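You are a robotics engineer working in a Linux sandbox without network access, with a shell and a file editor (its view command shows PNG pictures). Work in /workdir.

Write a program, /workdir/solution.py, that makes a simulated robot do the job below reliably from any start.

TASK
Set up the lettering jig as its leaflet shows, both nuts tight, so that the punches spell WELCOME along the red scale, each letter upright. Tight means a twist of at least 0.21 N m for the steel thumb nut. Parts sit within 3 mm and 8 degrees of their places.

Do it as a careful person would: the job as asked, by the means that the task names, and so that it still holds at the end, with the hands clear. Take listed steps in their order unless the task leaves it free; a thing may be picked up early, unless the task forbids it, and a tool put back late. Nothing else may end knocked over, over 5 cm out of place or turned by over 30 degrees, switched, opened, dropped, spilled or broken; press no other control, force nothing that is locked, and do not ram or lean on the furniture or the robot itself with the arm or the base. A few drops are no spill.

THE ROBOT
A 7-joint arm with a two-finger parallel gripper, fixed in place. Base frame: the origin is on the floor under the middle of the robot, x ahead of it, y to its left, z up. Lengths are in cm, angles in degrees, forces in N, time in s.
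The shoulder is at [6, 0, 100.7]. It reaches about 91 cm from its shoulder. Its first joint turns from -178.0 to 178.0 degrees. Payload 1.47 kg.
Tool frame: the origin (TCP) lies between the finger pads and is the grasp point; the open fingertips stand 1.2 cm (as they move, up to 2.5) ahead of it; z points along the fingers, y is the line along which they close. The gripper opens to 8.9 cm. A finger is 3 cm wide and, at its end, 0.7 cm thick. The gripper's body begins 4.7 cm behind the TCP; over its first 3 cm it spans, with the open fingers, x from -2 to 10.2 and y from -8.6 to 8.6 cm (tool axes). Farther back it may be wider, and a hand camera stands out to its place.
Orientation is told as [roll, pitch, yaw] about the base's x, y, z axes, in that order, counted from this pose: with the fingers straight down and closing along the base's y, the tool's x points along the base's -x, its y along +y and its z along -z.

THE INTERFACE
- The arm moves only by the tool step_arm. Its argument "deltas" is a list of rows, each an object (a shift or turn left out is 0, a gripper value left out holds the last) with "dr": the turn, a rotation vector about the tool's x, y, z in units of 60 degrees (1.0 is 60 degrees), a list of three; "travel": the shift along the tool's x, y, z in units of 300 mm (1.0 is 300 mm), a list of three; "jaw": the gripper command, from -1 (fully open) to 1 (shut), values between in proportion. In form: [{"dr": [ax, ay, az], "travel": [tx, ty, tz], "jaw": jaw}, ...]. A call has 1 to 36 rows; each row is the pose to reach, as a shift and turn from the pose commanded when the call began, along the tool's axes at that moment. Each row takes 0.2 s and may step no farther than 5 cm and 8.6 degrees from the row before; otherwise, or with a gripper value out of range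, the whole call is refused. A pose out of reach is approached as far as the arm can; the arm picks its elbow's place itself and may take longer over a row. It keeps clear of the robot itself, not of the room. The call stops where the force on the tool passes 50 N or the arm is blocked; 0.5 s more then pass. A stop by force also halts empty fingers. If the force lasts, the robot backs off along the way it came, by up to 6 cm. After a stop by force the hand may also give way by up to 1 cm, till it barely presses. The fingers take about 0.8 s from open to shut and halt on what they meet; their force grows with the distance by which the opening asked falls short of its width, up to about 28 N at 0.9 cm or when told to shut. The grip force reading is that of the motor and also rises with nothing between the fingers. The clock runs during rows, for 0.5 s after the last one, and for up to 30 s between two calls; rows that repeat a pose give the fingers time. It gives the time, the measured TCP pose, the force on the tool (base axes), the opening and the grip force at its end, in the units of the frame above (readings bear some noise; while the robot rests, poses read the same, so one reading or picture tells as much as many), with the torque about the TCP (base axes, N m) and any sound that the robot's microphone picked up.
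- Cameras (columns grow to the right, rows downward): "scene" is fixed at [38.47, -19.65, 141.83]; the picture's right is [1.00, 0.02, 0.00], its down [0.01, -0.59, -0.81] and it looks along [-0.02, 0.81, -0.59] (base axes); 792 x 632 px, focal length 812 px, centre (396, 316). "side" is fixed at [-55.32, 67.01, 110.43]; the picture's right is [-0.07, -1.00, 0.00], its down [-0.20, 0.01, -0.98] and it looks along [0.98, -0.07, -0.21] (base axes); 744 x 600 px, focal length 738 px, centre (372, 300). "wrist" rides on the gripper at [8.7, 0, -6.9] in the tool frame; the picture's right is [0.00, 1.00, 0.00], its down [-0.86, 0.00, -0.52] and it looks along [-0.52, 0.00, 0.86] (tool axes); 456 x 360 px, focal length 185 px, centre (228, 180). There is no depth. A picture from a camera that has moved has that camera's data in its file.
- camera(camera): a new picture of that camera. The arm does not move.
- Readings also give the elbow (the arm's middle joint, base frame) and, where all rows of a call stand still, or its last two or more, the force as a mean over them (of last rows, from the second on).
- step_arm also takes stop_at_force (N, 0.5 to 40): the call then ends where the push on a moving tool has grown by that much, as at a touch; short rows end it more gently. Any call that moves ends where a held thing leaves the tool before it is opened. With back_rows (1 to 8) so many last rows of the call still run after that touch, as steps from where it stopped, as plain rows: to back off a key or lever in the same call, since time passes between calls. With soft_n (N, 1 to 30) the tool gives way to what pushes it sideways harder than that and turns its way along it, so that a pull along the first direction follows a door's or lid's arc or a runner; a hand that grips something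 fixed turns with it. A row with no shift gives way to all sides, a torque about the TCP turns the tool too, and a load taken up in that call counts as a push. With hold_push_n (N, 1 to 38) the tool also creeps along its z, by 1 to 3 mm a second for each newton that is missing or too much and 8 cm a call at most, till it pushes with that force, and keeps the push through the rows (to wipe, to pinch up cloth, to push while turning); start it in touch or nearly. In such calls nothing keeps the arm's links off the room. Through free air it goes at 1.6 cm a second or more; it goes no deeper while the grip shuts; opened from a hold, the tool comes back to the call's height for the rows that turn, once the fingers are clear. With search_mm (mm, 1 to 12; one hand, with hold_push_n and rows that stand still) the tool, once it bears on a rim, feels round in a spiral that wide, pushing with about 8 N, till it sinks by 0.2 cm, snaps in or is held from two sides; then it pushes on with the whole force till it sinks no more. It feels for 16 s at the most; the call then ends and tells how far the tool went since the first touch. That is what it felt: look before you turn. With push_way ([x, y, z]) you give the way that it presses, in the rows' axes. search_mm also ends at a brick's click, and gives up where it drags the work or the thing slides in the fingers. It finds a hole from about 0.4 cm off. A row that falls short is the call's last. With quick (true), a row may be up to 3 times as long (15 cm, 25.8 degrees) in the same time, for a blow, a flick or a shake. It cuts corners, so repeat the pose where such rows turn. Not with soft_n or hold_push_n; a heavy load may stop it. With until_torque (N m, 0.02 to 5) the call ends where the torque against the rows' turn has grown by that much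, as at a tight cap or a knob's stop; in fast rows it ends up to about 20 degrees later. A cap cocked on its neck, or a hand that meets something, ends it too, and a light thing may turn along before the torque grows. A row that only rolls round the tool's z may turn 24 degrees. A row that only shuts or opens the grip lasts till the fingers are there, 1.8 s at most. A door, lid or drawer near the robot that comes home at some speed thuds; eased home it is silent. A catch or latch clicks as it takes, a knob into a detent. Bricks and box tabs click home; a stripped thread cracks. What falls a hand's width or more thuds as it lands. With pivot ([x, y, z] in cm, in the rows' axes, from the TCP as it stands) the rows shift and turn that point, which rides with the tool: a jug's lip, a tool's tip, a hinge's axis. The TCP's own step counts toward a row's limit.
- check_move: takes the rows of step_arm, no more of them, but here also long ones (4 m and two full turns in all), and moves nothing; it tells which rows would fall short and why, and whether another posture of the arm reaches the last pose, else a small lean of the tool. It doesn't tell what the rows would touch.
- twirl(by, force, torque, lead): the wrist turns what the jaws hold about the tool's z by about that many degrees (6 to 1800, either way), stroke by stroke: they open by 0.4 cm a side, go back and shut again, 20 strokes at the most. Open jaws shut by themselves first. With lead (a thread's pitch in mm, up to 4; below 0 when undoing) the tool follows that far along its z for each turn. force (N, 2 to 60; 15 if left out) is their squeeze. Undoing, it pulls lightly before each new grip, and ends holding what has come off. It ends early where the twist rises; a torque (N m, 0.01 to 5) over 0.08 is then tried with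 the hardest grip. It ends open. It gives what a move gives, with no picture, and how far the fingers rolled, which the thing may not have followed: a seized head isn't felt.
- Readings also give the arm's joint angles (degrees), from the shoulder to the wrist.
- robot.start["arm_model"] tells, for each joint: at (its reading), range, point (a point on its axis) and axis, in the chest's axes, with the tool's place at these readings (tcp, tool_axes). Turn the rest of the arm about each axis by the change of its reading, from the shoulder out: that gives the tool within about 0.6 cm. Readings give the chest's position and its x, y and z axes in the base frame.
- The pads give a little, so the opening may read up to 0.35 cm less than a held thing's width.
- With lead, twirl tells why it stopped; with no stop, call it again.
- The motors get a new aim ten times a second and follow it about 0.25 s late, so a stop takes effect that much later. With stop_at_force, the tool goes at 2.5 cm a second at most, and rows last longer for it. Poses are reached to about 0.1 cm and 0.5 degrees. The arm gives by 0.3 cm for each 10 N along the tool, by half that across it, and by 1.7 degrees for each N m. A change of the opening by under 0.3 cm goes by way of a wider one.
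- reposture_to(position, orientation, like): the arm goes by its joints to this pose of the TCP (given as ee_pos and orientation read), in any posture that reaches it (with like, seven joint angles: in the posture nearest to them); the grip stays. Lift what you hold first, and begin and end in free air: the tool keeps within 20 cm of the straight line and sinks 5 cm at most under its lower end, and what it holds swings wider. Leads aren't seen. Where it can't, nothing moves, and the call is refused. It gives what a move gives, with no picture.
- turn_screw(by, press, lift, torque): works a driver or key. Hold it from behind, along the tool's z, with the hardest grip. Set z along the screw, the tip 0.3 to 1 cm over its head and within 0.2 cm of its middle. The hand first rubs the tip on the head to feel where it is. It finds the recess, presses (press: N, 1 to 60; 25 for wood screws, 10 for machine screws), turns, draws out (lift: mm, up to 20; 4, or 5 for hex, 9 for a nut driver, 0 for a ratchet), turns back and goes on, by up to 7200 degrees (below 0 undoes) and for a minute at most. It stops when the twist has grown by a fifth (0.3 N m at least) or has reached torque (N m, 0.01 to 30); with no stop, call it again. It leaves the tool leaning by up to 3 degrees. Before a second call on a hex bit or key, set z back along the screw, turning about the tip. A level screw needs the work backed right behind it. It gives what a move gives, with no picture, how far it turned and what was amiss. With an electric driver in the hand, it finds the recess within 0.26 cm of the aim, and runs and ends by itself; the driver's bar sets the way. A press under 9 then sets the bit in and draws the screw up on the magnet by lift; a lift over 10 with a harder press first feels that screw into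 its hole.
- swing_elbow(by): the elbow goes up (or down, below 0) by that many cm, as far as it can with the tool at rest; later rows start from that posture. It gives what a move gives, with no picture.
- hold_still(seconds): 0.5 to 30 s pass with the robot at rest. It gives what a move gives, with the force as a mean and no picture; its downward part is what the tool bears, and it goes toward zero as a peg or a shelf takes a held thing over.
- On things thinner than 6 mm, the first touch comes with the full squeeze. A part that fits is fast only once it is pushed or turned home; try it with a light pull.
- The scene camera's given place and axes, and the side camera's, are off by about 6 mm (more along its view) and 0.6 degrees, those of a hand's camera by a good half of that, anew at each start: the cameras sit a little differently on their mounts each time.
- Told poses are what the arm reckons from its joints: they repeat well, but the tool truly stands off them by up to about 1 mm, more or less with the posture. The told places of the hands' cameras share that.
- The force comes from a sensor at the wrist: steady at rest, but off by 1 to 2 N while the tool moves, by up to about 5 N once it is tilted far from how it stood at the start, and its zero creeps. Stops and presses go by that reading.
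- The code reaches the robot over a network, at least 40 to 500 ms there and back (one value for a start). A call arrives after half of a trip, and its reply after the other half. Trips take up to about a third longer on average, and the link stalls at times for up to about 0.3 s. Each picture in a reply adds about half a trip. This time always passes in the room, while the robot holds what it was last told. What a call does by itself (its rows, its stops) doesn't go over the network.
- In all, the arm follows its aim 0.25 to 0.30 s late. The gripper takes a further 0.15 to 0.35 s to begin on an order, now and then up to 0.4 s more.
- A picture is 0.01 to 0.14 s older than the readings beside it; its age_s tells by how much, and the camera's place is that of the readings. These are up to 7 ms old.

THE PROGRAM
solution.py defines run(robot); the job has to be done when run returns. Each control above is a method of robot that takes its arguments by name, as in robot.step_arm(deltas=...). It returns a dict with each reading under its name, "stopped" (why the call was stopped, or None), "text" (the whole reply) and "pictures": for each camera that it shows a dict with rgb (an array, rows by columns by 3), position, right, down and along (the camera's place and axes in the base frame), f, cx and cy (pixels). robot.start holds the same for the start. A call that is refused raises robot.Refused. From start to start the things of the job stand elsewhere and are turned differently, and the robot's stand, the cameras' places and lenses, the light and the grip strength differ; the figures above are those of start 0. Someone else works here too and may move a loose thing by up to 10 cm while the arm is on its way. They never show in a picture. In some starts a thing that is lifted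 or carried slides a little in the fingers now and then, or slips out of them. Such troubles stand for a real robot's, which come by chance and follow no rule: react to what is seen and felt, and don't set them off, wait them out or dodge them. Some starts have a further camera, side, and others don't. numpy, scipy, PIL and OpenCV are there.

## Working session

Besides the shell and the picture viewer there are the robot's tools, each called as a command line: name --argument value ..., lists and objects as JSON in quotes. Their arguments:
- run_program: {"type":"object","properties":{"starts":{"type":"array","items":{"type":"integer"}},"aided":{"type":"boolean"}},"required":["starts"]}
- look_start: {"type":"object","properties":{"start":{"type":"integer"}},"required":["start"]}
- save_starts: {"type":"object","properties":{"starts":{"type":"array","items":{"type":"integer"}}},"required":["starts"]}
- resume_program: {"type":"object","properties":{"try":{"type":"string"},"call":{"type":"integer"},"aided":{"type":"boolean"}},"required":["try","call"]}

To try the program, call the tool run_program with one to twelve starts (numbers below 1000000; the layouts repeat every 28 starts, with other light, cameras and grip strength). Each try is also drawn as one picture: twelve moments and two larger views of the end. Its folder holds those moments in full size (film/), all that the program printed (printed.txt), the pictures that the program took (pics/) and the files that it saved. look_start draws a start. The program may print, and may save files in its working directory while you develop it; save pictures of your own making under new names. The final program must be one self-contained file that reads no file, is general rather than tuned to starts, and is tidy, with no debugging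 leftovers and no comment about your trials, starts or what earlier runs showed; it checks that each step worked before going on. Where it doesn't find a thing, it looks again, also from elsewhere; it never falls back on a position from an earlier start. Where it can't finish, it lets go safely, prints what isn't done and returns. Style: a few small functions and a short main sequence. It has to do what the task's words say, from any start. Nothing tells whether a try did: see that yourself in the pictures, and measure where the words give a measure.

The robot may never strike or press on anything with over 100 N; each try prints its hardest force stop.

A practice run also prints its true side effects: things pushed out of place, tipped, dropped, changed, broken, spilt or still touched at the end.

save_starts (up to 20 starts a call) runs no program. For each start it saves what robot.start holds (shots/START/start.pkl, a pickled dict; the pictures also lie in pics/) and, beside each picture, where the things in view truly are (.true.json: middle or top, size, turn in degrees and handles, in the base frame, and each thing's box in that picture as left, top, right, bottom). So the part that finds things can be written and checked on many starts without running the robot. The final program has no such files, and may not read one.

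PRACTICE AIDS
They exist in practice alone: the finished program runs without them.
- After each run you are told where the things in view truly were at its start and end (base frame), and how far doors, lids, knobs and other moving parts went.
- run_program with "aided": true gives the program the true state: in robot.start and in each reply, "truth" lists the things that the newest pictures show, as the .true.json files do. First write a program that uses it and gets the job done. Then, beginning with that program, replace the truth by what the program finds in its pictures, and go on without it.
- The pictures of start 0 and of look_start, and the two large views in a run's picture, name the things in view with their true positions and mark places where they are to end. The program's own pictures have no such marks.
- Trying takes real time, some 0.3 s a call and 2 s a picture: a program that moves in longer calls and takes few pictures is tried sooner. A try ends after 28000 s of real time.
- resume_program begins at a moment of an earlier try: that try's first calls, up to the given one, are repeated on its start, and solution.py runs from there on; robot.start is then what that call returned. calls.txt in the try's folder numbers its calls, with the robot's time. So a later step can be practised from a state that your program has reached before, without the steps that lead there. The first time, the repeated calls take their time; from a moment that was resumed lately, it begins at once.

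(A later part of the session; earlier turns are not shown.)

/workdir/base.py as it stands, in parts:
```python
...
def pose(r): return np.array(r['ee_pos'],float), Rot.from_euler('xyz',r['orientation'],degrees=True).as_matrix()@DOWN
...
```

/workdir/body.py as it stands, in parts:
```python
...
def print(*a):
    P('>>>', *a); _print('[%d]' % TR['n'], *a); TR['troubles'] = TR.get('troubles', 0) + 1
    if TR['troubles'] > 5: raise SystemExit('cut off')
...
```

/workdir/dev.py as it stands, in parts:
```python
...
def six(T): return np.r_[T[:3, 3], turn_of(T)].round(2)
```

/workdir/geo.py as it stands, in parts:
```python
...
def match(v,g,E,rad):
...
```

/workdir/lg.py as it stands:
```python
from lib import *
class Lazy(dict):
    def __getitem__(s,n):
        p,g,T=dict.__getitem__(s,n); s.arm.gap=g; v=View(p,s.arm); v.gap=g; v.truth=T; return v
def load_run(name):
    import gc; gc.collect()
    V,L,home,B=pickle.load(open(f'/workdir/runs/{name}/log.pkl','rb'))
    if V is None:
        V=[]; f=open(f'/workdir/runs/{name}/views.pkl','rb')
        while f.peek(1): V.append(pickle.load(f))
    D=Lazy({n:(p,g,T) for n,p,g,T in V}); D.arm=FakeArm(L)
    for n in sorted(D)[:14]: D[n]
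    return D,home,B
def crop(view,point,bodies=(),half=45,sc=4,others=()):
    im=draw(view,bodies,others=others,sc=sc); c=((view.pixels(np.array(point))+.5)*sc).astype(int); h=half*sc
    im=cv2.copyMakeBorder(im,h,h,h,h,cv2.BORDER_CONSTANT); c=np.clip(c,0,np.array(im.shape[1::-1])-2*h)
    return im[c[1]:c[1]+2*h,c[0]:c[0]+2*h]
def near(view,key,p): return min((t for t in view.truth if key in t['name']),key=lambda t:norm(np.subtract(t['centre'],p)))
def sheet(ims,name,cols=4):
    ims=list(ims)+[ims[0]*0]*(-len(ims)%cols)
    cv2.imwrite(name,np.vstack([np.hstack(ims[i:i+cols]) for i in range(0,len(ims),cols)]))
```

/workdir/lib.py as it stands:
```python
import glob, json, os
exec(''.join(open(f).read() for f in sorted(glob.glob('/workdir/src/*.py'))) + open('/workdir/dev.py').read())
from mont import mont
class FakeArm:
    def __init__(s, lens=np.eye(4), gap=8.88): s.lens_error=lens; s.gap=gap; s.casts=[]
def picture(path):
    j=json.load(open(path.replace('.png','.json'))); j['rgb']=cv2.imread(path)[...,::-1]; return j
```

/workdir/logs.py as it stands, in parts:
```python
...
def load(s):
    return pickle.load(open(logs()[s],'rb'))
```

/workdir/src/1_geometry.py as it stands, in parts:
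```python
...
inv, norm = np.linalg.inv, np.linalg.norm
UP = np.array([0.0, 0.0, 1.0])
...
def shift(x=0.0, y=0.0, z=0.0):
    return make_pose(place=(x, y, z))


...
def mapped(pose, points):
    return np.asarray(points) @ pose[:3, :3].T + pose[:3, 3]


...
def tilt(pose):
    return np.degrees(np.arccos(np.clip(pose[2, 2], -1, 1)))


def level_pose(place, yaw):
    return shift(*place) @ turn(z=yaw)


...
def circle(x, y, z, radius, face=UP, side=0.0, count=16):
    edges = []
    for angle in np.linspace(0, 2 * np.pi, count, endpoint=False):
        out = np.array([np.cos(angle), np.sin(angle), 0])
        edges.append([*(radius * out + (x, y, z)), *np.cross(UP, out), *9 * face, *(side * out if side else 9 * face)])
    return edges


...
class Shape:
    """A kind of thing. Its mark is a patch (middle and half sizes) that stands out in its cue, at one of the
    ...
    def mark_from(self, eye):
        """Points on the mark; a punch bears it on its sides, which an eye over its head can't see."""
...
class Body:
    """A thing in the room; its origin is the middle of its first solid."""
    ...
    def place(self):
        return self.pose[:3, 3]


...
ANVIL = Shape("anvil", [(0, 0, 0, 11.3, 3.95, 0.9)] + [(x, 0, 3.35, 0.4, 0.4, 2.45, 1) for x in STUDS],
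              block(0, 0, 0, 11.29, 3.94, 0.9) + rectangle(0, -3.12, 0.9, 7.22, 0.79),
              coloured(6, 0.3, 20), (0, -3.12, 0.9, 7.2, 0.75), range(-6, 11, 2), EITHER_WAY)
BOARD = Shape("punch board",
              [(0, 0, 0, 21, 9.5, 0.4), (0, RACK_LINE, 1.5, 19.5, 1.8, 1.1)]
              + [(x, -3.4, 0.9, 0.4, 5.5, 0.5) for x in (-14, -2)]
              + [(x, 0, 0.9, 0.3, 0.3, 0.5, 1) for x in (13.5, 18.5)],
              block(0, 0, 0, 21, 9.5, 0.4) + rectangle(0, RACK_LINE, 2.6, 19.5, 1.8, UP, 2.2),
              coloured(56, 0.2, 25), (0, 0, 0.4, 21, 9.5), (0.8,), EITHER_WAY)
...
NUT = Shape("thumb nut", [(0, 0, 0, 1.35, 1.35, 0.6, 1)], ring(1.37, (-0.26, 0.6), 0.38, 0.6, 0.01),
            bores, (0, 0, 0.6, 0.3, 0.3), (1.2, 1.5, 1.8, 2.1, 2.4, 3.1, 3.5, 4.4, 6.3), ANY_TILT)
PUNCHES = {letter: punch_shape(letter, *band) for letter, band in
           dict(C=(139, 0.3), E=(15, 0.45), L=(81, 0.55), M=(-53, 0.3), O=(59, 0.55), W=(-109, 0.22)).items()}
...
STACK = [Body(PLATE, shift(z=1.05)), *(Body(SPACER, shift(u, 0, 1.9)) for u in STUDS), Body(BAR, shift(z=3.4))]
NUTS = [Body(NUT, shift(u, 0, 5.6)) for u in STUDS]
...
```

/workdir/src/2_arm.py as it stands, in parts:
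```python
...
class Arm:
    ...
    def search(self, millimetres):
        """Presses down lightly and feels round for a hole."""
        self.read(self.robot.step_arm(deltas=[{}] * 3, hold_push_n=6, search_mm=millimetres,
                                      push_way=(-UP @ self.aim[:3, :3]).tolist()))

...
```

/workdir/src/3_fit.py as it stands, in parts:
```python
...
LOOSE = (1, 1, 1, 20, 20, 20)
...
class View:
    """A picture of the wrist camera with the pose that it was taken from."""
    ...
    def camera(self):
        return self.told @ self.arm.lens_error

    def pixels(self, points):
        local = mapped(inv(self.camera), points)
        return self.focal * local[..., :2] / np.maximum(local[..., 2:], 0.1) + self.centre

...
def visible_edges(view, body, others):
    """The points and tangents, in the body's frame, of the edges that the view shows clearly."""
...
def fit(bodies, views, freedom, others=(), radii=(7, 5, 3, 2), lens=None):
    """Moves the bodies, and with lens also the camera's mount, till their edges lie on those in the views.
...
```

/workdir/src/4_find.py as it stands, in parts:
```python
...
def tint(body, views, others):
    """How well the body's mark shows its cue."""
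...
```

run_program --starts '[0,21,22,24,26,27,13,3]' --aided true

```text
start 0: the program ran to its end; ended at 1450 s after 455 calls; force stops 0; side effects: jig base was pushed out of place; picture: runs/029_start0/film.png
truly, at the start (base frame, cm): blank door plate middle [37.2, 48.0, 75.9], turned -44.0 degrees; blue guide bar middle [45.0, 47.8, 76.6], turned -49.0 degrees; black spacer middle [48.8, 31.7, 75.1], turned -61.0 degrees; black spacer middle [57.3, 38.0, 75.5], turned 139.0 degrees; green letter punch middle [42.9, 61.4, 78.4], turned -44.0 degrees; red letter punch middle [46.0, 58.4, 78.4], turned -44.0 degrees; red letter punch middle [49.2, 55.3, 78.4], turned -44.0 degrees; yellow letter punch middle [52.4, 52.3, 78.4], turned -44.0 degrees; purple letter punch middle [55.5, 49.2, 78.4], turned -44.0 degrees; orange letter punch middle [61.9, 43.1, 78.4], turned -44.0 degrees; blue letter punch middle [65.0, 40.1, 78.4], turned -44.0 degrees; steel thumb nut middle [51.9, 34.7, 75.4], turned -44.0 degrees; steel thumb nut middle [33.5, 42.8, 74.6], turned 46.0 degrees; white letter punch middle [39.7, 64.5, 78.4], turned -44.0 degrees; jig anvil middle [24.7, 75.0, 77.3], turned -45.0 degrees; punch board middle [47.5, 47.2, 75.5], turned -44.0 degrees
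truly, at the end (base frame, cm): blank door plate middle [20.1, 67.6, 75.9], turned -12.0 degrees; blue guide bar middle [20.2, 67.5, 78.3], turned -12.0 degrees; black spacer middle [29.3, 65.7, 76.8], turned -48.0 degrees; black spacer middle [10.9, 69.6, 76.8], turned -152.0 degrees; green letter punch middle [42.9, 61.4, 78.4], turned -44.0 degrees; red letter punch middle [46.0, 58.4, 78.4], turned -44.0 degrees; red letter punch middle [49.2, 55.3, 78.4], turned -44.0 degrees; yellow letter punch middle [52.4, 52.3, 78.4], turned -44.0 degrees; purple letter punch middle [55.5, 49.2, 78.4], turned -44.0 degrees; orange letter punch middle [61.9, 43.1, 78.4], turned -44.0 degrees; blue letter punch middle [65.0, 40.1, 78.4], turned -44.0 degrees; steel thumb nut middle [29.3, 65.7, 79.7], turned -32.0 degrees; steel thumb nut middle [10.9, 69.5, 79.7], turned 61.0 degrees; jig anvil middle [20.1, 67.6, 77.3], turned -12.0 degrees; white letter punch middle [39.7, 64.5, 78.4], turned -44.0 degrees; jig leaflet middle [38.1, 89.1, 87.9], turned -45.0 degrees
[227] Trouble: the thumb nut is not tight.
[284] Trouble: the thumb nut is not tight.
[338] Trouble: the thumb nut is not tight.
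[377] Trouble: the thumb nut is not tight.
[416] Trouble: the thumb nut is not tight.
[455] Trouble: the thumb nut is not tight.
cut off

start 21: the program ran to its end; ended at 1270 s after 389 calls; force stops 0; side effects: none; picture: runs/029_start21/film.png
truly, at the start (base frame, cm): blank door plate middle [29.7, 34.6, 75.9], turned -42.0 degrees; blue guide bar middle [34.1, 39.5, 76.6], turned -42.0 degrees; black spacer middle [59.4, 30.9, 75.1], turned 54.0 degrees; black spacer middle [46.1, 28.6, 75.5], turned 22.0 degrees; green letter punch middle [34.9, 48.2, 78.4], turned -42.0 degrees; red letter punch middle [38.2, 45.3, 78.4], turned -42.0 degrees; red letter punch middle [41.5, 42.4, 78.4], turned -42.0 degrees; yellow letter punch middle [44.7, 39.5, 78.4], turned -42.0 degrees; purple letter punch middle [48.0, 36.5, 78.4], turned -42.0 degrees; orange letter punch middle [54.6, 30.7, 78.4], turned -42.0 degrees; blue letter punch middle [57.9, 27.8, 78.4], turned -42.0 degrees; steel thumb nut middle [51.3, 19.4, 75.4], turned -12.0 degrees; steel thumb nut middle [34.9, 20.4, 74.6], turned -60.0 degrees; punch board middle [40.1, 34.2, 75.5], turned -42.0 degrees; pink letter punch middle [51.3, 33.6, 78.4], turned -42.0 degrees; white letter punch middle [31.6, 51.1, 78.4], turned -42.0 degrees
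truly, at the end (base frame, cm): blank door plate middle [17.7, 60.8, 75.9], turned -45.0 degrees; blue guide bar middle [17.6, 60.7, 78.3], turned -45.0 degrees; black spacer middle [24.3, 54.2, 76.8], turned 72.0 degrees; black spacer middle [10.9, 67.5, 76.8], turned 66.0 degrees; green letter punch middle [34.9, 48.2, 78.4], turned -42.0 degrees; red letter punch middle [38.2, 45.3, 78.4], turned -42.0 degrees; red letter punch middle [41.5, 42.4, 78.4], turned -42.0 degrees; yellow letter punch middle [44.7, 39.5, 78.4], turned -42.0 degrees; purple letter punch middle [48.0, 36.5, 78.4], turned -42.0 degrees; orange letter punch middle [54.6, 30.7, 78.4], turned -42.0 degrees; blue letter punch middle [13.4, 65.0, 79.7], turned -46.0 degrees; steel thumb nut middle [10.9, 67.4, 79.7], turned 18.0 degrees; steel thumb nut middle [24.3, 54.2, 79.7], turned -41.0 degrees; punch board middle [40.1, 34.2, 75.5], turned -42.0 degrees; white letter punch middle [31.6, 51.1, 78.4], turned -42.0 degrees; pink letter punch middle [51.3, 33.6, 78.4], turned -42.0 degrees
[251] Trouble: no punch W is to be seen.
[281] Trouble: no punch W is to be seen.
[311] Trouble: no punch W is to be seen.
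[341] Trouble: no punch W is to be seen.
[365] Trouble: no punch W is to be seen.
[389] Trouble: no punch W is to be seen.
cut off

start 22: the program ran to its end; ended at 1369 s after 424 calls; force stops 0; side effects: none; picture: runs/029_start22/film.png
truly, at the start (base frame, cm): blank door plate middle [36.3, 40.6, 75.9], turned -45.0 degrees; blue guide bar middle [43.7, 47.0, 76.2], turned -45.0 degrees; black spacer middle [49.3, 31.6, 75.5], turned 79.0 degrees; black spacer middle [59.9, 26.7, 75.5], turned -45.0 degrees; green letter punch middle [42.3, 53.9, 78.4], turned -45.0 degrees; red letter punch middle [45.4, 50.8, 78.4], turned -45.0 degrees; red letter punch middle [48.5, 47.7, 78.4], turned -45.0 degrees; yellow letter punch middle [51.6, 44.6, 78.4], turned -45.0 degrees; purple letter punch middle [54.7, 41.5, 78.4], turned -45.0 degrees; orange letter punch middle [60.9, 35.2, 78.4], turned -45.0 degrees; blue letter punch middle [64.1, 32.1, 78.4], turned -45.0 degrees; steel thumb nut middle [47.0, 24.4, 75.0], turned -151.0 degrees; steel thumb nut middle [53.3, 24.9, 75.4], turned 124.0 degrees; jig anvil middle [24.7, 67.9, 77.3], turned -45.0 degrees; white letter punch middle [39.2, 57.0, 78.4], turned -45.0 degrees
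truly, at the end (base frame, cm): blank door plate middle [23.2, 64.8, 75.9], turned -28.0 degrees; blue guide bar middle [23.2, 64.8, 78.3], turned -28.0 degrees; black spacer middle [31.6, 60.4, 76.8], turned 102.0 degrees; black spacer middle [15.0, 69.3, 76.8], turned 10.0 degrees; green letter punch middle [42.3, 53.9, 78.4], turned -45.0 degrees; red letter punch middle [45.4, 50.8, 78.4], turned -45.0 degrees; red letter punch middle [48.5, 47.7, 78.4], turned -45.0 degrees; yellow letter punch middle [51.6, 44.6, 78.4], turned -45.0 degrees; purple letter punch middle [54.7, 41.5, 78.4], turned -45.0 degrees; orange letter punch middle [60.9, 35.2, 78.4], turned -45.0 degrees; blue letter punch middle [17.9, 67.7, 79.7], turned -28.0 degrees; steel thumb nut middle [31.5, 60.3, 79.7], turned -166.0 degrees; steel thumb nut middle [15.0, 69.3, 79.7], turned 153.0 degrees; punch board middle [46.7, 39.6, 75.5], turned -45.0 degrees; pink letter punch middle [57.8, 38.3, 78.4], turned -45.0 degrees; white letter punch middle [39.2, 57.0, 78.4], turned -45.0 degrees
[63] Trouble: the part slipped out of the fingers.
[168] Trouble: the part slipped out of the fingers.
[352] Trouble: no punch W is to be seen.
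[376] Trouble: no punch W is to be seen.
[400] Trouble: no punch W is to be seen.
[424] Trouble: no punch W is to be seen.
cut off

start 24: the program ran to its end; ended at 1781 s after 626 calls; force stops 0; side effects: none; picture: runs/029_start24/film.png
truly, at the start (base frame, cm): blank door plate middle [36.4, 41.4, 75.9], turned -45.0 degrees; blue guide bar middle [39.4, 43.5, 76.6], turned 134.0 degrees; black spacer middle [47.5, 25.0, 75.1], turned -110.0 degrees; black spacer middle [38.9, 30.7, 74.7], turned -2.0 degrees; green letter punch middle [42.3, 54.7, 78.4], turned -45.0 degrees; red letter punch middle [45.4, 51.6, 78.4], turned -45.0 degrees; red letter punch middle [48.6, 48.5, 78.4], turned -45.0 degrees; yellow letter punch middle [51.7, 45.4, 78.4], turned -45.0 degrees; purple letter punch middle [54.8, 42.3, 78.4], turned -45.0 degrees; orange letter punch middle [61.0, 36.0, 78.4], turned -45.0 degrees; blue letter punch middle [64.1, 32.9, 78.4], turned -45.0 degrees; steel thumb nut middle [47.1, 44.7, 75.4], turned 46.0 degrees; steel thumb nut middle [51.5, 33.5, 75.4], turned 18.0 degrees; jig anvil middle [24.7, 67.9, 77.3], turned -45.0 degrees; white letter punch middle [39.2, 57.8, 78.4], turned -45.0 degrees; punch board middle [46.7, 40.4, 75.5], turned -45.0 degrees
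truly, at the end (base frame, cm): blank door plate middle [23.3, 64.6, 75.9], turned -29.0 degrees; blue guide bar middle [23.4, 64.7, 78.3], turned 152.0 degrees; black spacer middle [31.7, 60.2, 76.8], turned -97.0 degrees; black spacer middle [15.2, 69.2, 76.8], turned 27.0 degrees; green letter punch middle [42.3, 54.7, 78.4], turned -45.0 degrees; red letter punch middle [45.4, 51.6, 78.4], turned -45.0 degrees; red letter punch middle [48.6, 48.5, 78.4], turned -45.0 degrees; yellow letter punch middle [51.7, 45.4, 78.4], turned -45.0 degrees; purple letter punch middle [54.8, 42.3, 78.4], turned -45.0 degrees; orange letter punch middle [61.0, 36.0, 78.4], turned -45.0 degrees; blue letter punch middle [18.1, 67.5, 79.7], turned -29.0 degrees; steel thumb nut middle [15.1, 69.1, 79.7], turned 46.0 degrees; steel thumb nut middle [31.6, 60.2, 79.7], turned 12.0 degrees; jig anvil middle [23.4, 64.7, 77.3], turned -29.0 degrees; white letter punch middle [39.2, 57.8, 78.4], turned -45.0 degrees; jig leaflet middle [38.1, 82.0, 87.9], turned -45.0 degrees
[175] Trouble: the thumb nut is no longer where it was.
[281] Trouble: the thumb nut is not tight.
[320] Trouble: the thumb nut is not tight.
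[359] Trouble: the thumb nut is not tight.
[521] Trouble: the punch W does not get to its seat.
[626] Trouble: no punch W is to be seen.
cut off

start 26: the program ran to its end; ended at 1194 s after 366 calls; force stops 0; side effects: none; picture: runs/029_start26/film.png
truly, at the start (base frame, cm): blank door plate middle [34.1, 31.0, 75.9], turned -45.0 degrees; blue guide bar middle [38.8, 35.6, 76.6], turned -45.0 degrees; black spacer middle [46.6, 14.9, 75.5], turned 151.0 degrees; black spacer middle [21.6, 42.4, 74.7], turned -84.0 degrees; green letter punch middle [40.0, 44.3, 78.4], turned -45.0 degrees; red letter punch middle [43.2, 41.2, 78.4], turned -45.0 degrees; red letter punch middle [46.3, 38.1, 78.4], turned -45.0 degrees; yellow letter punch middle [49.4, 35.0, 78.4], turned -45.0 degrees; purple letter punch middle [52.5, 31.9, 78.4], turned -45.0 degrees; orange letter punch middle [58.8, 25.7, 78.4], turned -45.0 degrees; blue letter punch middle [61.9, 22.5, 78.4], turned -45.0 degrees; steel thumb nut middle [29.3, 25.6, 74.6], turned -148.0 degrees; steel thumb nut middle [49.5, 10.8, 75.2], turned 85.0 degrees; white letter punch middle [36.9, 47.4, 78.4], turned -45.0 degrees; punch board middle [44.5, 30.0, 75.5], turned -45.0 degrees; jig anvil middle [21.2, 57.3, 77.3], turned -45.0 degrees
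truly, at the end (base frame, cm): blank door plate middle [21.3, 57.3, 75.9], turned -45.0 degrees; blue guide bar middle [21.2, 57.3, 78.3], turned -45.0 degrees; black spacer middle [27.9, 50.6, 76.8], turned -142.0 degrees; black spacer middle [14.5, 64.0, 76.8], turned -83.0 degrees; green letter punch middle [40.0, 44.3, 78.4], turned -45.0 degrees; red letter punch middle [43.2, 41.2, 78.4], turned -45.0 degrees; red letter punch middle [46.3, 38.1, 78.4], turned -45.0 degrees; yellow letter punch middle [49.4, 35.0, 78.4], turned -45.0 degrees; purple letter punch middle [52.5, 31.9, 78.4], turned -45.0 degrees; orange letter punch middle [58.8, 25.7, 78.4], turned -45.0 degrees; blue letter punch middle [16.9, 61.5, 79.7], turned -45.0 degrees; steel thumb nut middle [14.5, 63.9, 79.7], turned -155.0 degrees; steel thumb nut middle [27.9, 50.6, 79.7], turned 120.0 degrees; punch board middle [44.5, 30.0, 75.5], turned -45.0 degrees; white letter punch middle [36.9, 47.4, 78.4], turned -45.0 degrees; pink letter punch middle [55.6, 28.8, 78.4], turned -45.0 degrees
[149] Trouble: no thumb nut is to be seen.
[173] Trouble: no thumb nut is to be seen.
[197] Trouble: no thumb nut is to be seen.
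[318] Trouble: no punch W is to be seen.
[342] Trouble: no punch W is to be seen.
[366] Trouble: no punch W is to be seen.
cut off

start 27: the program ran to its end; ended at 766 s after 331 calls; force stops 0; side effects: none; picture: runs/029_start27/film.png
truly, at the start (base frame, cm): blank door plate middle [36.3, 33.5, 75.9], turned -45.0 degrees; blue guide bar middle [41.0, 38.2, 76.6], turned -45.0 degrees; black spacer middle [45.5, 17.7, 75.0], turned -36.0 degrees; black spacer middle [63.7, 32.7, 74.7], turned 101.0 degrees; green letter punch middle [42.3, 46.8, 78.4], turned -45.0 degrees; red letter punch middle [45.4, 43.7, 78.4], turned -45.0 degrees; red letter punch middle [48.5, 40.6, 78.4], turned -45.0 degrees; yellow letter punch middle [51.6, 37.5, 78.4], turned -45.0 degrees; purple letter punch middle [54.7, 34.4, 78.4], turned -45.0 degrees; orange letter punch middle [60.9, 28.2, 78.4], turned -45.0 degrees; blue letter punch middle [64.1, 25.1, 78.4], turned -45.0 degrees; steel thumb nut middle [54.5, 28.2, 75.4], turned -89.0 degrees; steel thumb nut middle [58.9, 21.1, 75.4], turned 96.0 degrees; pink letter punch middle [57.8, 31.3, 78.4], turned -45.0 degrees; punch board middle [46.7, 32.5, 75.5], turned -45.0 degrees
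truly, at the end (base frame, cm): blank door plate middle [24.7, 60.8, 75.9], turned -45.0 degrees; blue guide bar middle [24.8, 60.8, 78.3], turned -45.0 degrees; black spacer middle [18.1, 67.5, 76.8], turned -32.0 degrees; black spacer middle [31.4, 54.2, 76.8], turned 116.0 degrees; green letter punch middle [42.3, 46.8, 78.4], turned -45.0 degrees; red letter punch middle [45.4, 43.7, 78.4], turned -45.0 degrees; red letter punch middle [48.5, 40.6, 78.4], turned -45.0 degrees; yellow letter punch middle [51.6, 37.5, 78.4], turned -45.0 degrees; purple letter punch middle [54.7, 34.4, 78.4], turned -45.0 degrees; orange letter punch middle [60.9, 28.2, 78.4], turned -45.0 degrees; blue letter punch middle [64.1, 25.1, 78.4], turned -45.0 degrees; steel thumb nut middle [18.0, 67.4, 80.5], turned -38.0 degrees; steel thumb nut middle [38.4, 60.0, 76.0], turned -145.0 degrees; white letter punch middle [39.2, 49.9, 78.4], turned -45.0 degrees; jig leaflet middle [38.1, 75.0, 87.9], turned -45.0 degrees; jig anvil middle [24.7, 60.8, 77.3], turned -45.0 degrees
[87] Trouble: the part slipped out of the fingers.
[217] Trouble: the fingers have no room at the thumb nut.
[241] Trouble: no thumb nut is to be seen.
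[271] Trouble: the fingers have no room at the thumb nut.
[301] Trouble: the fingers have no room at the thumb nut.
[331] Trouble: the fingers have no room at the thumb nut.
cut off

start 13: the program ran to its end; ended at 708 s after 277 calls; force stops 0; side effects: none; picture: runs/029_start13/film.png
truly, at the start (base frame, cm): blank door plate middle [37.2, 39.8, 75.9], turned -39.0 degrees; blue guide bar middle [44.2, 38.6, 76.6], turned 141.0 degrees; black spacer middle [49.0, 28.8, 75.5], turned -177.0 degrees; black spacer middle [65.5, 38.8, 75.1], turned -138.0 degrees; green letter punch middle [41.6, 53.7, 78.4], turned -39.0 degrees; red letter punch middle [45.0, 50.9, 78.4], turned -39.0 degrees; red letter punch middle [48.5, 48.2, 78.4], turned -39.0 degrees; yellow letter punch middle [51.9, 45.4, 78.4], turned -39.0 degrees; purple letter punch middle [55.3, 42.7, 78.4], turned -39.0 degrees; orange letter punch middle [62.2, 37.2, 78.4], turned -39.0 degrees; blue letter punch middle [65.7, 34.4, 78.4], turned -39.0 degrees; steel thumb nut middle [55.0, 36.9, 75.4], turned -19.0 degrees; steel thumb nut middle [55.2, 25.9, 75.4], turned 9.0 degrees; pink letter punch middle [58.8, 39.9, 78.4], turned -39.0 degrees
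truly, at the end (base frame, cm): blank door plate middle [23.3, 64.8, 75.9], turned -28.0 degrees; blue guide bar middle [16.6, 55.7, 74.8], turned -39.0 degrees; black spacer middle [15.1, 69.3, 76.8], turned -128.0 degrees; black spacer middle [65.5, 38.8, 75.1], turned -138.0 degrees; green letter punch middle [41.6, 53.7, 78.4], turned -39.0 degrees; red letter punch middle [45.0, 50.9, 78.4], turned -39.0 degrees; red letter punch middle [48.5, 48.2, 78.4], turned -39.0 degrees; yellow letter punch middle [51.9, 45.4, 78.4], turned -39.0 degrees; purple letter punch middle [55.3, 42.7, 78.4], turned -39.0 degrees; orange letter punch middle [62.2, 37.2, 78.4], turned -39.0 degrees; blue letter punch middle [65.7, 34.4, 78.4], turned -39.0 degrees; steel thumb nut middle [55.0, 36.9, 75.4], turned -19.0 degrees; steel thumb nut middle [55.2, 25.9, 75.4], turned 9.0 degrees; pink letter punch middle [58.8, 39.9, 78.4], turned -39.0 degrees; bag of polishing chalk middle [68.8, 45.2, 74.7]; punch board middle [47.5, 39.9, 75.5], turned -39.0 degrees
[127] Trouble: the fingers have no room at the spacer.
[157] Trouble: the fingers have no room at the spacer.
[187] Trouble: the fingers have no room at the spacer.
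[217] Trouble: the fingers have no room at the spacer.
[247] Trouble: the fingers have no room at the spacer.
[277] Trouble: the fingers have no room at the spacer.
cut off

start 3: the program ran to its end; ended at 1299 s after 425 calls; force stops 0; side effects: none; picture: runs/029_start3/film.png
truly, at the start (base frame, cm): blank door plate middle [44.6, 34.9, 75.9], turned -45.0 degrees; blue guide bar middle [39.4, 34.2, 75.3], turned -45.0 degrees; black spacer middle [59.1, 33.5, 75.5], turned 101.0 degrees; black spacer middle [58.4, 27.6, 75.5], turned 27.0 degrees; green letter punch middle [50.4, 48.3, 78.4], turned -45.0 degrees; red letter punch middle [53.6, 45.2, 78.4], turned -45.0 degrees; red letter punch middle [56.7, 42.1, 78.4], turned -45.0 degrees; yellow letter punch middle [59.8, 39.0, 78.4], turned -45.0 degrees; purple letter punch middle [62.9, 35.9, 78.4], turned -45.0 degrees; orange letter punch middle [69.2, 29.7, 78.4], turned -45.0 degrees; blue letter punch middle [72.3, 26.6, 78.4], turned -45.0 degrees; steel thumb nut middle [53.8, 38.6, 75.4], turned -46.0 degrees; steel thumb nut middle [60.8, 15.2, 75.4], turned -59.0 degrees
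truly, at the end (base frame, cm): blank door plate middle [31.6, 60.7, 75.9], turned 134.0 degrees; blue guide bar middle [31.8, 60.7, 78.3], turned -46.0 degrees; black spacer middle [38.3, 53.9, 76.8], turned 125.0 degrees; black spacer middle [25.2, 67.4, 76.8], turned 73.0 degrees; green letter punch middle [50.4, 48.3, 78.4], turned -45.0 degrees; red letter punch middle [53.6, 45.2, 78.4], turned -45.0 degrees; red letter punch middle [56.7, 42.1, 78.4], turned -45.0 degrees; yellow letter punch middle [59.8, 39.0, 78.4], turned -45.0 degrees; purple letter punch middle [62.9, 35.9, 78.4], turned -45.0 degrees; orange letter punch middle [69.2, 29.7, 78.4], turned -45.0 degrees; blue letter punch middle [27.6, 65.0, 79.7], turned -46.0 degrees; steel thumb nut middle [38.3, 54.0, 79.7], turned -34.0 degrees; steel thumb nut middle [25.2, 67.4, 79.7], turned -19.0 degrees; jig anvil middle [31.7, 60.7, 77.3], turned -46.0 degrees; jig leaflet middle [45.2, 75.0, 87.9], turned -45.0 degrees; white letter punch middle [47.3, 51.3, 78.4], turned -45.0 degrees
[149] Trouble: the thumb nut is no longer where it was.
[203] Trouble: the thumb nut is no longer where it was.
[235] Trouble: the thumb nut is no longer where it was.
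[267] Trouble: the thumb nut is no longer where it was.
[303] Trouble: the part slipped out of the fingers.
[425] Trouble: no punch W is to be seen.
cut off
```

```bash
cd /workdir; grep -h "rise\|survey\|^.*real" runs/029_*/trace.txt | cut -c1-110 | awk 'NR%3!=0 || NR<7'; echo; grep -n "twirl\|nut height" runs/029_start0/trace.txt | cut -c1-130 | head -14;  grep -n "twirl\|nut height" runs/029_start24/trace.txt | cut -c1-130 | head -12; echo; grep -h "punch W\|letter" runs/029_start2[1246]/trace.txt runs/029_start3/trace.txt | grep -v Trouble | cut -c1-170 | head -32
```

```text
[29] rise -0.07 level 73.99 [18.1 -9.   2.8] [-0.1 -0.2  0.5] [-0.22 -0.4  -0.51 -0.19 -0.21 -0.01]
[29] survey lens [-0.22 -0.44 -0.46 -0.22 -0.21  0.  ] anvil [ 24.84  75.02  74.82  -0.01  -0.01 -45.2 ] board
[455] real 1512 cpu 66 pictures 181 MB 229
[29] rise -0.09 level 74.02 [-18.   -1.    2.8] [-0.1  0.   0.8] [ 0.41 -0.33 -0.25 -0.26  0.01 -0.25]
[29] survey lens [ 0.41 -0.38 -0.18 -0.28  0.03 -0.26] anvil [ 24.67  67.87  74.84  -0.01  -0.03 -45.25] board
[277] real 778 cpu 106 pictures 121 MB 256
[29] rise 0.04 level 73.99 [ 8.  -9.   2.9] [ 0.4 -0.5  0. ] [ 0.23 -0.16 -0.67 -0.29  0.16 -0.05]
[29] survey lens [ 0.23 -0.14 -0.7  -0.28  0.15 -0.06] anvil [ 17.58  60.91  74.93   0.    -0.   -45.05] board
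[29] rise -0.14 level 74.10 [-24.  -11.    1.9] [ 0.1 -0.1  0.2] [ 0.08  0.48  0.17 -0.41  0.05  0.41]
[29] survey lens [ 0.07  0.41  0.27 -0.46  0.07  0.4 ] anvil [ 24.82  67.97  74.87  -0.    -0.   -45.2 ] board
[29] rise -0.20 level 74.26 [16.  -7.   2.7] [-0.3 -0.3  0. ] [-0.16 -0.49 -0.34 -0.12  0.03 -0.06]
[29] survey lens [-0.22 -0.57 -0.15 -0.13  0.09 -0.02] anvil [ 24.72  68.    74.96  -0.    -0.01 -45.  ] board
[29] rise -0.06 level 74.05 [ 8.  -2.9  2.8] [-0.5 -0.2  0.5] [ 0.04  0.07 -0.66 -0.32  0.18  0.03]
[29] survey lens [ 0.02  0.04 -0.62 -0.33  0.19  0.03] anvil [ 21.17  57.27  74.89  -0.01  -0.01 -45.07] board
[29] rise -0.08 level 74.06 [ 8.  -7.   2.8] [ 0.  -0.2  0.6] [ 0.13 -0.07  0.04 -0.24  0.04  0.17]
[29] survey lens [ 0.12 -0.12  0.1  -0.28  0.07  0.16] anvil [ 24.69  60.85  74.89  -0.    -0.01 -45.08] board
[29] rise -0.10 level 74.13 [ 8.  -8.9  2.7] [-0.5 -0.2  0.5] [ 0.41 -0.04 -0.51  0.14 -0.07 -0.02]
[29] survey lens [ 0.4  -0.1  -0.42  0.12 -0.03 -0.03] anvil [ 31.73  60.84  74.93  -0.01  -0.02 -44.98] board

69:[215] nut height 5.64
70:[218]   twirl None [10.96, 69.5, 82.57] [0.07, -0.02, 0.01]
71:[219]   twirl None [10.95, 69.49, 82.33] [0.08, -0.02, 0.01]
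72:[220]   twirl None [10.95, 69.49, 81.95] [0.04, -0.01, 0.02]
73:[221]   twirl the twist at the wrist rose to the torque asked for [10.96, 69.51, 81.95] [0.07, 0.01, 0.01]
75:[227] nut height 5.35
82:[257] nut height 5.23
83:[260]   twirl the twist at the wrist rose to the torque asked for [10.96, 69.48, 82.37] [0.09, -0.01, 0.01]
85:[266] nut height 4.90
87:[272] nut height 5.63
88:[275]   twirl None [29.34, 65.58, 82.5] [0.05, -0.01, 0.01]
89:[276]   twirl None [29.38, 65.67, 82.22] [0.05, 0.0, 0.01]
90:[277]   twirl None [29.35, 65.64, 81.96] [0.04, 0.01, 0.01]
91:[278]   twirl the twist at the wrist rose to the torque asked for [29.38, 65.68, 81.95] [0.05, 0.02, 0.01]
82:[251] nut height 5.85
83:[254]   twirl None [14.91, 69.26, 82.84] [0.01, -0.02, 0.0]
84:[255]   twirl None [14.87, 69.18, 82.54] [0.03, 0.0, 0.0]
85:[256]   twirl None [14.86, 69.28, 82.21] [0.07, 0.03, 0.0]
86:[257]   twirl the twist at the wrist rose to the torque asked for [14.9, 69.3, 82.22] [0.01, -0.02, 0.0]
88:[263] nut height 5.04
90:[269] nut height 5.81
91:[272]   twirl None [31.44, 60.32, 82.72] [0.0, 0.02, 0.0]
92:[273]   twirl None [31.43, 60.34, 82.38] [0.04, 0.01, -0.01]
93:[274]   twirl None [31.44, 60.43, 82.09] [0.06, 0.07, -0.01]
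94:[275]   twirl the twist at the wrist rose to the torque asked for [31.53, 60.38, 82.09] [0.02, 0.04, -0.01]
96:[281] nut height 5.40

[235]   letter W [0.77 0.41 0.35 0.43] 3
[235] inspect punch W True [17.5  7.1  3.9] ratings 0.63 0.63 1 err[-0.03  0.2  -0.14] tilt 2/0 
[235] grip punch W cost 0.08 direct True open 2.6 lean 2 wrist 15 spare 13.6 hold [ 0.   -0.    4.82] cpu 0
[251] inspect punch W False [-40.5   5.3   5.3] ratings 0.23 0.29 10 err[-0.1   0.13  0.03] tilt 0/0 in anvil [-5.98 -0.04  4.8   0.    0.    0.08]
[281] inspect punch W False [-40.3   5.4   5.2] ratings 0.25 0.25 10 err[-0.01  0.03 -0.1 ] tilt 2/0 in anvil [-5.87 -0.04  4.67  1.12 -2.08  0.54]
[311] inspect punch W False [-40.3   5.4   5.2] ratings 0.26 0.26 10 err[ 0.01  0.03 -0.13] tilt 2/0 in anvil [-5.87 -0.02  4.64  1.08 -1.25  0.32]
[341] inspect punch W False [-40.3   5.3   5.2] ratings 0.2 0.2 10 err[ 0.01  0.01 -0.15] tilt 2/0 in anvil [-5.85 -0.03  4.62  1.21 -1.93 -0.74]
[336]   letter W [0.78 0.39 0.35 0.39] 3
[336] inspect punch W True [17.6  7.1  4. ] ratings 0.49 0.49 1 err[ 0.07  0.17 -0.03] tilt 1/0 
[336] grip punch W cost 0.23 direct True open 2.6 lean 1 wrist 13 spare 6.9 hold [ 0.8  -0.    4.82] cpu 0
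[352] inspect punch W False [-40.1  -0.5   5.3] ratings 0.31 0.31 10 err[ 0.15 -0.06 -0.03] tilt 0/0 in anvil [-5.95 -0.03  4.8   0.    0.    0.07]
[419]   letter W [0.85 0.47 0.46 0.52] 3
[419] inspect punch W True [17.5  7.   4. ] ratings 0.68 0.68 1 err[0.02 0.39 0.2 ] tilt 0/0 
[419] grip punch W cost 0.21 direct True open 2.6 lean 0 wrist 14 spare 5.8 hold [0.8  0.   4.82] cpu 0
[437]   letter W [0.83 0.46 0.42 0.39] 3
[437] inspect punch W True [-39.8  -8.6   3.1] ratings 0.73 0.73 1 err[-0.09  0.24  0.06] tilt 0/0 in anvil [ -8.59  -7.22   2.7    0.     0.   -14.16]
[437] grip punch W cost 0.22 direct True open 2.6 lean 0 wrist -37 spare 9.7 hold [ 0.8  -0.    4.82] cpu 0
[455]   letter W [0.76 0.47 0.44 0.3 ] 3
[455] inspect punch W True [-39.9  -8.8   3.1] ratings 0.77 0.77 1 err[0.   0.25 0.06] tilt 0/0 in anvil [ -8.64  -7.35   2.7    0.     0.   -13.56]
[455] grip punch W cost 0.22 direct True open 2.6 lean 0 wrist -37 spare 9.8 hold [0.8  0.   4.82] cpu 0
[473]   letter W [0.83 0.45 0.43 0.38] 3
[473] inspect punch W True [-39.9  -8.5   3.1] ratings 0.73 0.73 1 err[-0.07  0.26  0.06] tilt 0/0 in anvil [ -8.63  -7.11   2.7    0.     0.   -13.01]
[473] grip punch W cost 0.22 direct True open 2.6 lean 0 wrist -36 spare 9.6 hold [0.8  0.   4.82] cpu 0
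[491]   letter W [0.77 0.46 0.46 0.42] 3
[491] inspect punch W True [-40.   -8.7   3.1] ratings 0.61 0.61 1 err[-0.11  0.29  0.06] tilt 0/0 in anvil [ -8.73  -7.24   2.7    0.     0.   -10.57]
[491] grip punch W cost 0.22 direct True open 2.6 lean 0 wrist -34 spare 9.7 hold [0.8  0.   4.82] cpu 0
[509]   letter W [0.83 0.45 0.44 0.43] 3
[509] inspect punch W True [-39.9  -8.7   3.1] ratings 0.71 0.71 1 err[-0.16  0.26  0.06] tilt 0/0 in anvil [ -8.65  -7.23   2.7    0.     0.   -12.97]
[509] grip punch W cost 0.22 direct True open 2.6 lean 0 wrist -36 spare 9.7 hold [ 0.8  -0.    4.82] cpu 0
[551]   letter W [0.46 0.45 0.43 0.85] 3
[551] inspect punch W True [-39.9  -8.6   3.1] ratings 0.76 0.76 1 err[-0.06  0.28  0.06] tilt 0/0 in anvil [ -8.64  -7.09   2.7    0.     0.   -15.34]
[551] grip punch W cost 0.22 direct True open 2.6 lean 0 wrist -38 spare 9.6 hold [ 0.8  -0.    4.82] cpu 0
```

```bash
cd /workdir && cat > nutdata.py <<'E'
from lg import *
import re
out=[]
for name in sorted(os.path.basename(os.path.dirname(p)) for p in glob.glob('runs/029_*/log.pkl')):
    D,home,B=load_run(name); k=0
    for l in open(f'runs/{name}/trace.txt'):
        m=re.match(r'\[(\d+)\]\s+(\w+) (.*)',l)
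        if not m: continue
        n=int(m[1]); 
        if (m[2]=='inspect' and 'nut' in l) or m[2]=='nut':
            ns=[i for i in sorted(D) if n-6<i<=n]; vs=[D[i] for i in ns]
            aim=mapped(vs[-1].camera,15*np.array([0,-.26,.966])); t=near(vs[-1],'nut',aim)
            if norm((t['centre']-aim)[:2])<4 and k<9: k+=1; out.append((name,ns,[dict.__getitem__(D,i)[:2] for i in ns],D.arm.lens_error,D.arm.casts[:14],t,l[:110]))
pickle.dump(out,open('nut.pkl','wb')); print(len(out))
E
python3 nutdata.py; cat > t25.py <<'E'
from lg import *
data=[]
for name,ns,ps,L,casts,t,l in pickle.load(open('nut.pkl','rb')):
    arm=FakeArm(L); arm.casts=list(casts); vs=[]
    for p,g in ps: arm.gap=g; vs.append(View(p,arm))
    data.append((name,vs,t))
def mk(r,zt,zl,side,bore=.38,zb=.6,nb=20):
    return Shape('n',[(0,0,0,1.35,1.35,.6,1)],circle(0,0,zt,r,UP,side,28)+(circle(0,0,zl,r,-UP,side,28) if zl else [])+circle(0,0,zb,bore,UP,count=nb)+circle(0,0,-zb,bore,-UP,count=nb),bores,NUT.mark)
if __name__=='__main__':
  for a in [(1.38,.62,-.62,.01),(1.37,.6,-.26,.01),(1.37,.6,-.26,.9),(1.37,.6,-.26,3),(1.37,.6,None,0),(1.33,.6,None,0),(1.37,.5,None,0),(1.35,.55,-.3,3),(1.37,.6,None,0,.4,.6,32)]:
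    sh=mk(*a); R=[]
    for name,vs,t in data:
        if t['tilt']>4: continue
        for dz in (-.3,.3):
            b=Body(sh,level_pose(np.add(t['centre'],(0,0,dz)),0)); s=fit([b],vs,LOOSE,(),(5,3,2))[0]
            R.append((t['centre'][2]>78,b.place[2]-t['centre'][2],tilt(b.pose),s,norm((b.place-t['centre'])[:2])))
    R=np.array(R)
    print(a,*['| %d z %.2f±%.2f max %.2f tilt %.1f/%.0f share %.2f/%.2f xy %.2f'%(len(r),r[:,1].mean(),r[:,1].std(),abs(r[:,1]).max(),r[:,2].mean(),r[:,2].max(),r[:,3].mean(),r[:,3].min(),r[:,4].mean()) for r in (R[R[:,0]==0],R[R[:,0]==1])])
E
python3 t25.py
```

```text
61
(1.38, 0.62, -0.62, 0.01) | 36 z 0.20±0.13 max 0.48 tilt 4.7/12 share 0.76/0.55 xy 0.12 | 74 z 0.10±0.14 max 0.41 tilt 5.0/15 share 0.69/0.46 xy 0.14
(1.37, 0.6, -0.26, 0.01) | 36 z 0.21±0.13 max 0.48 tilt 4.4/8 share 0.79/0.63 xy 0.12 | 74 z 0.11±0.14 max 0.40 tilt 6.2/17 share 0.74/0.51 xy 0.15
(1.37, 0.6, -0.26, 0.9) | 36 z 0.21±0.13 max 0.48 tilt 4.3/8 share 0.77/0.59 xy 0.12 | 74 z 0.10±0.13 max 0.35 tilt 5.5/15 share 0.72/0.49 xy 0.15
(1.37, 0.6, -0.26, 3) | 36 z 0.19±0.13 max 0.45 tilt 3.9/8 share 0.75/0.59 xy 0.12 | 74 z 0.08±0.12 max 0.35 tilt 4.3/12 share 0.69/0.49 xy 0.14
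(1.37, 0.6, None, 0) | 36 z 0.16±0.12 max 0.40 tilt 3.9/7 share 0.79/0.56 xy 0.13 | 74 z 0.03±0.13 max 0.34 tilt 3.6/10 share 0.71/0.50 xy 0.14
(1.33, 0.6, None, 0) | 36 z 0.19±0.13 max 0.47 tilt 4.1/10 share 0.71/0.44 xy 0.13 | 74 z 0.09±0.14 max 0.40 tilt 5.5/15 share 0.64/0.45 xy 0.15
(1.37, 0.5, None, 0) | 36 z 0.20±0.12 max 0.45 tilt 3.3/7 share 0.79/0.58 xy 0.13 | 74 z 0.09±0.13 max 0.42 tilt 4.3/12 share 0.69/0.46 xy 0.14
(1.35, 0.55, -0.3, 3) | 36 z 0.22±0.12 max 0.49 tilt 4.1/8 share 0.72/0.58 xy 0.12 | 74 z 0.14±0.13 max 0.44 tilt 5.3/13 share 0.68/0.49 xy 0.14
(1.37, 0.6, None, 0, 0.4, 0.6, 32) | 36 z 0.16±0.13 max 0.41 tilt 4.1/7 share 0.77/0.56 xy 0.12 | 74 z 0.03±0.13 max 0.38 tilt 4.2/12 share 0.74/0.50 xy 0.14
```

```bash
cd /workdir && cat > errs.py <<'E'
import re,sys,glob,numpy as np
np.set_printoptions(precision=2,suppress=True)
for f in sorted(glob.glob(f'runs/{sys.argv[1]}_*/trace.txt')):
    E={}
    for l in open(f):
        m=re.search(r'err\[(.*?)\]',l)
        if not m: continue
        k='nut' if 'inspect thumb' in l else 'part' if 'inspect' in l else 'load' if ' load ' in l else 'anvil' if ' anvil 3' in l else None
        e=np.array(m[1].split(),float)
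        if k and abs(e).max()<1: E.setdefault(k,[]).append(e)
    print(f[5:-10],*[f'{k}{np.median(E[k],0)}' for k in ('part','nut','load','anvil') if k in E])
E
python3 errs.py 028; python3 errs.py 029; sed -n '/419. grip/,/431/p' runs/029_start24/trace.txt | cut -c1-150 | head -8; grep -v "refind\|  anvil\|search" runs/029_start3/trace.txt | sed -n '/142\|143/,/268/p' | cut -c1-170 | head -30
```

```text
028_start0 part[ 0.06  0.04 -0.03] nut[ 0.06  0.12 -0.01] load[ 0.06 -0.07 -0.03] anvil[0.07 0.07 0.  ]
028_start21 part[-0.08  0.06  0.  ] load[-0.13 -0.32 -0.45] anvil[-0.03  0.08  0.04]
028_start22 part[0.04 0.07 0.14] nut[0.07 0.06 0.11] load[ 0.   -0.03  0.07] anvil[ 0.1  -0.    0.12]
028_start24 part[0.04 0.18 0.39]
028_start26 part[-0.03 -0.04  0.09] nut[-0.06 -0.01  0.07] load[-0.06 -0.19 -0.1 ] anvil[-0.05 -0.04  0.07]
028_start27 part[-0.06 -0.01  0.08] load[0.02 0.49 0.04] anvil[-0.03  0.01  0.1 ]
029_start0 part[ 0.06  0.08 -0.07] nut[ 0.08  0.07 -0.06] load[ 0.06  0.08 -0.04] anvil[ 0.11  0.06 -0.08]
029_start13 part[-0.12 -0.05  0.04] load[-0.02 -0.01  0.  ] anvil[-0.07 -0.01 -0.06]
029_start21 part[-0.07  0.07 -0.1 ] nut[-0.12  0.1  -0.04] load[-0.15  0.05 -0.14] anvil[-0.06  0.09  0.03]
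029_start22 part[ 0.08  0.05 -0.01] nut[0.1  0.06 0.02] load[ 0.09  0.04 -0.01] anvil[ 0.13  0.05 -0.03]
029_start24 part[-0.06  0.26  0.06] nut[0.03 0.27 0.18] load[-0.23  0.1   0.07] anvil[-0.13  0.21  0.06]
029_start26 part[-0.03 -0.04  0.  ] nut[-0.07 -0.01  0.06] load[-0.08 -0.06  0.  ] anvil[-0.02 -0.06 -0.01]
029_start27 part[-0.05  0.01  0.03] nut[-0.04  0.01  0.18] load[-0.12 -0.05  0.04] anvil[-0.06  0.07 -0.01]
029_start3 part[-0.12  0.01  0.03] nut[-0.07  0.01 -0.01] load[-0.1   0.    0.01] anvil[-0.06 -0.01  0.03]
[419] grip punch W cost 0.21 direct True open 2.6 lean 0 wrist 14 spare 5.8 hold [0.8  0.   4.82] cpu 0
[423]   closed gap 1.2 off [-0.01 -0.05  0.02] F [ 0.3 -1.   0.5] hover [0.35]
[426]   load [-0.04 -0.1  -0.15  2.35 -0.08  0.02] err[-0.24  0.2   0.04] tilt 3/1
[426]   anvil 1 [0. 0. 0.] share 0.79 err[-0.07  0.16  0.06] tilt 0/0
[428]   load [ 0.02 -0.14  0.03 -4.42 -0.04 -0.01] err[-0.33  0.04  0.06] tilt 4/2
[431] set aside [-40.   -9.    3.1]
```

```bash
cd /workdir && cat > t26.py <<'E'
from lg import *
import re
for s in (0,21,22,24,26,27,13,3):
    D,home,B=load_run(f'029_start{s}')
    P=[dict.__getitem__(D,n)[0] for n in sorted(D)]
    J=[l.split() for l in open(f'runs/029_start{s}/joints.txt')]
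    dt=[float(b[1])-float(a[1])-0.2*int(b[3])-0.5 for a,b in zip(J,J[1:]) if int(b[0])==int(a[0])+1 and b[2]=='step']
    # per-view residuals of the survey
    arm=D.arm; res=[]
    for n in [n for n in sorted(D) if n<27][-9:]:
        v=D[n]; arm.lens_error=L0=D.arm.lens_error; both=[Body(ANVIL,home),Body(BOARD,B)]
        sh=fit(both,[v],(1e-4,)*6,both,(3,2,2),lens=(1e-4,1e-4,1e-4,1,1,1)); res.append(six(inv(L0)@arm.lens_error)[3:5]); arm.lens_error=L0
    print(s,'f %.0f'%P[0]['f'],'age',np.percentile([p['age_s'] for p in P],[0,50,100]),'gap %.2f'%np.percentile(dt,10),'resid deg',np.std(res,0),np.abs(res).max(0))
print(P[0].keys())
E
python3 t26.py;  grep -v "refind\|  anvil\|search" runs/029_start3/trace.txt | awk -F'[][]' '$2>140 && $2<270' | cut -c1-170 | head -22
```

```text
0 f 185 age [0.02 0.03 0.05] gap 0.20 resid deg [0.11 0.08] [0.24 0.2 ]
21 f 185 age [0.06 0.08 0.1 ] gap -0.36 resid deg [0.11 0.08] [0.26 0.16]
22 f 185 age [0.02 0.04 0.06] gap 0.22 resid deg [0.1  0.09] [0.23 0.17]
24 f 185 age [0.07 0.08 0.1 ] gap 0.20 resid deg [0.12 0.16] [0.3 0.3]
26 f 185 age [0.01 0.03 0.05] gap 0.20 resid deg [0.07 0.1 ] [0.14 0.17]
27 f 185 age [0.08 0.1  0.12] gap -0.08 resid deg [0.11 0.06] [0.22 0.1 ]
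13 f 185 age [0.02 0.04 0.05] gap 0.20 resid deg [0.12 0.1 ] [0.3  0.21]
3 f 185 age [0.02 0.03 0.05] gap 0.10 resid deg [0.15 0.11] [0.4  0.28]
dict_keys(['position', 'right', 'down', 'along', 'f', 'cx', 'cy', 'age_s', 'rgb'])
[141] inspect guide bar True [-35.3   2.9   3.9] ratings 0.96 0.96 1 err[-0.07 -0.05  0.03] tilt 0/0 in anvil [  -0.01   -0.01    3.4    -0.     -0.   -179.96]
[141] == installed guide bar
[147] inspect thumb nut True [-4.   2.5  1. ] ratings 0.87 0.87 1 err[-0.06  0.   -0.01] tilt 0/0 
[147] grip thumb nut cost 2.32 direct True open 4.1 lean 15 wrist 15 spare 4.6 hold [0.86 0.   2.73] cpu 6
[149] >>> Trouble: the thumb nut is no longer where it was.
[173] stock -CEELM-OW [('nut', 17.3, -9.2, 1.2, 2), ('nut', -4.0, 2.6, 1.3, 9)]
[179] inspect thumb nut True [17.3 -9.2  1.2] ratings 0.82 0.82 1 err[-0.11  0.02  0.23] tilt 1/0 
[179] grip thumb nut cost 0.37 direct True open 4.1 lean 1 wrist -5 spare 16.3 hold [-0.   -0.    2.17] cpu 1
[183]   closed gap 2.64 off [0.   0.05 0.05] F [ 0.  -0.5  0.2] hover [0.79]
[186]   load [ 0.06  0.01 -0.27 -0.01  0.1   0.  ] err[-0.11  0.09  0.18] tilt 0/1
[188]   lower True drop 0.00 [-0.03 -0.03  0.12  0.03  0.18  0.08] F [-0.1 -0.6  0.6]
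[195] inspect thumb nut True [-44.8   2.9   6.2] ratings 0.86 0.86 1 err[-0.09 -0.03  0.08] tilt 3/0 in anvil [ -9.47  -0.01   5.65  -0.11   2.7  -32.95]
[195] == installed thumb nut
[201] inspect thumb nut True [-4.   2.5  1. ] ratings 0.87 0.87 1 err[-0.05  0.01 -0.01] tilt 0/0 
[201] grip thumb nut cost 2.21 direct True open 4.1 lean 15 wrist 7 spare 4.5 hold [ 0.86 -0.    2.73] cpu 7
[203] >>> Trouble: the thumb nut is no longer where it was.
[227] stock -CEELM-OW [('nut', -4.0, 2.5, 1.2, 1)]
[233] inspect thumb nut True [-4.   2.5  1. ] ratings 0.92 0.92 1 err[-0.08 -0.01 -0.01] tilt 0/0 
[233] grip thumb nut cost 2.21 direct True open 4.1 lean 15 wrist 14 spare 4.6 hold [ 0.86 -0.    2.73] cpu 6
[235] >>> Trouble: the thumb nut is no longer where it was.
[259] stock -CEELM-OW [('nut', -4.0, 2.5, 1.2, 2)]
[265] inspect thumb nut True [-4.   2.5  1. ] ratings 0.89 0.89 1 err[-0.07  0.02 -0.01] tilt 0/0 
```

```bash
cd /workdir && cat > t27.py <<'E'
from lg import *
ims=[]
for s,n in ((21,251),(22,352),(3,425),(22,336)):
    D,home,B=load_run(f'029_start{s}'); vs=[D[i] for i in sorted(D) if n-6<i<=n]
    t=near(vs[-1],'blue letter',(0,0,0)); b=Body(PUNCHES['W'],level_pose(t['centre'],t['yaw']))
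    if n==336: others=[Body(BOARD,B)]
    else: A=b.pose@shift(6,0,-4.8); others=[Body(ANVIL,A)]+[Body(p.shape,A@p.pose) for p in STACK+NUTS]
    sh=fit([b],vs,LOOSE,others,(5,3,2))[0]
    print(s,'share %.2f'%sh,'tint',[round(tint(b,[v],others),2) for v in vs],[len(visible_edges(v,b,others)[0]) for v in vs])
    for v in vs[::2]:
        px=v.pixels(mapped(b.pose,b.shape.mark_from(mapped(inv(b.pose),v.camera[:3,3])))).round().astype(int)
        if len(px): print('   hue',np.percentile(v.hue[px[:,1],px[:,0]],[10,50,90]),np.median(v.strength[px[:,1],px[:,0]]))
    if s!=3: ims+=[crop(v,b.place,[b],half=32,sc=4,others=others) for v in vs]
sheet(ims,'pics/a.png',3)
E
python3 t27.py
```

```text
21 share 0.60 tint [np.float32(0.22), 0.0, np.float32(0.25)] [52, 34, 50]
   hue [-133.29 -129.44 -120.35] 0.34907222
   hue [-129.64 -127.56 -109.86] 0.3859189
22 share 0.72 tint [np.float32(0.17), 0.0, np.float32(0.24)] [40, 40, 46]
   hue [-128.48 -127.74 -126.79] 0.43843445
   hue [-127.01 -125.94 -124.78] 0.40862194
3 share 0.63 tint [np.float32(0.07), 0.0, 0.0] [51, 38, 46]
   hue [-134.19 -131.81 -130.18] 0.4570056
22 share 0.66 tint [np.float32(0.5), 0.0, np.float32(0.22)] [44, 44, 44]
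   hue [-99.9  -97.41 -94.27] 0.22231744
   hue [-95.5  -91.66 -87.21] 0.25960815
```

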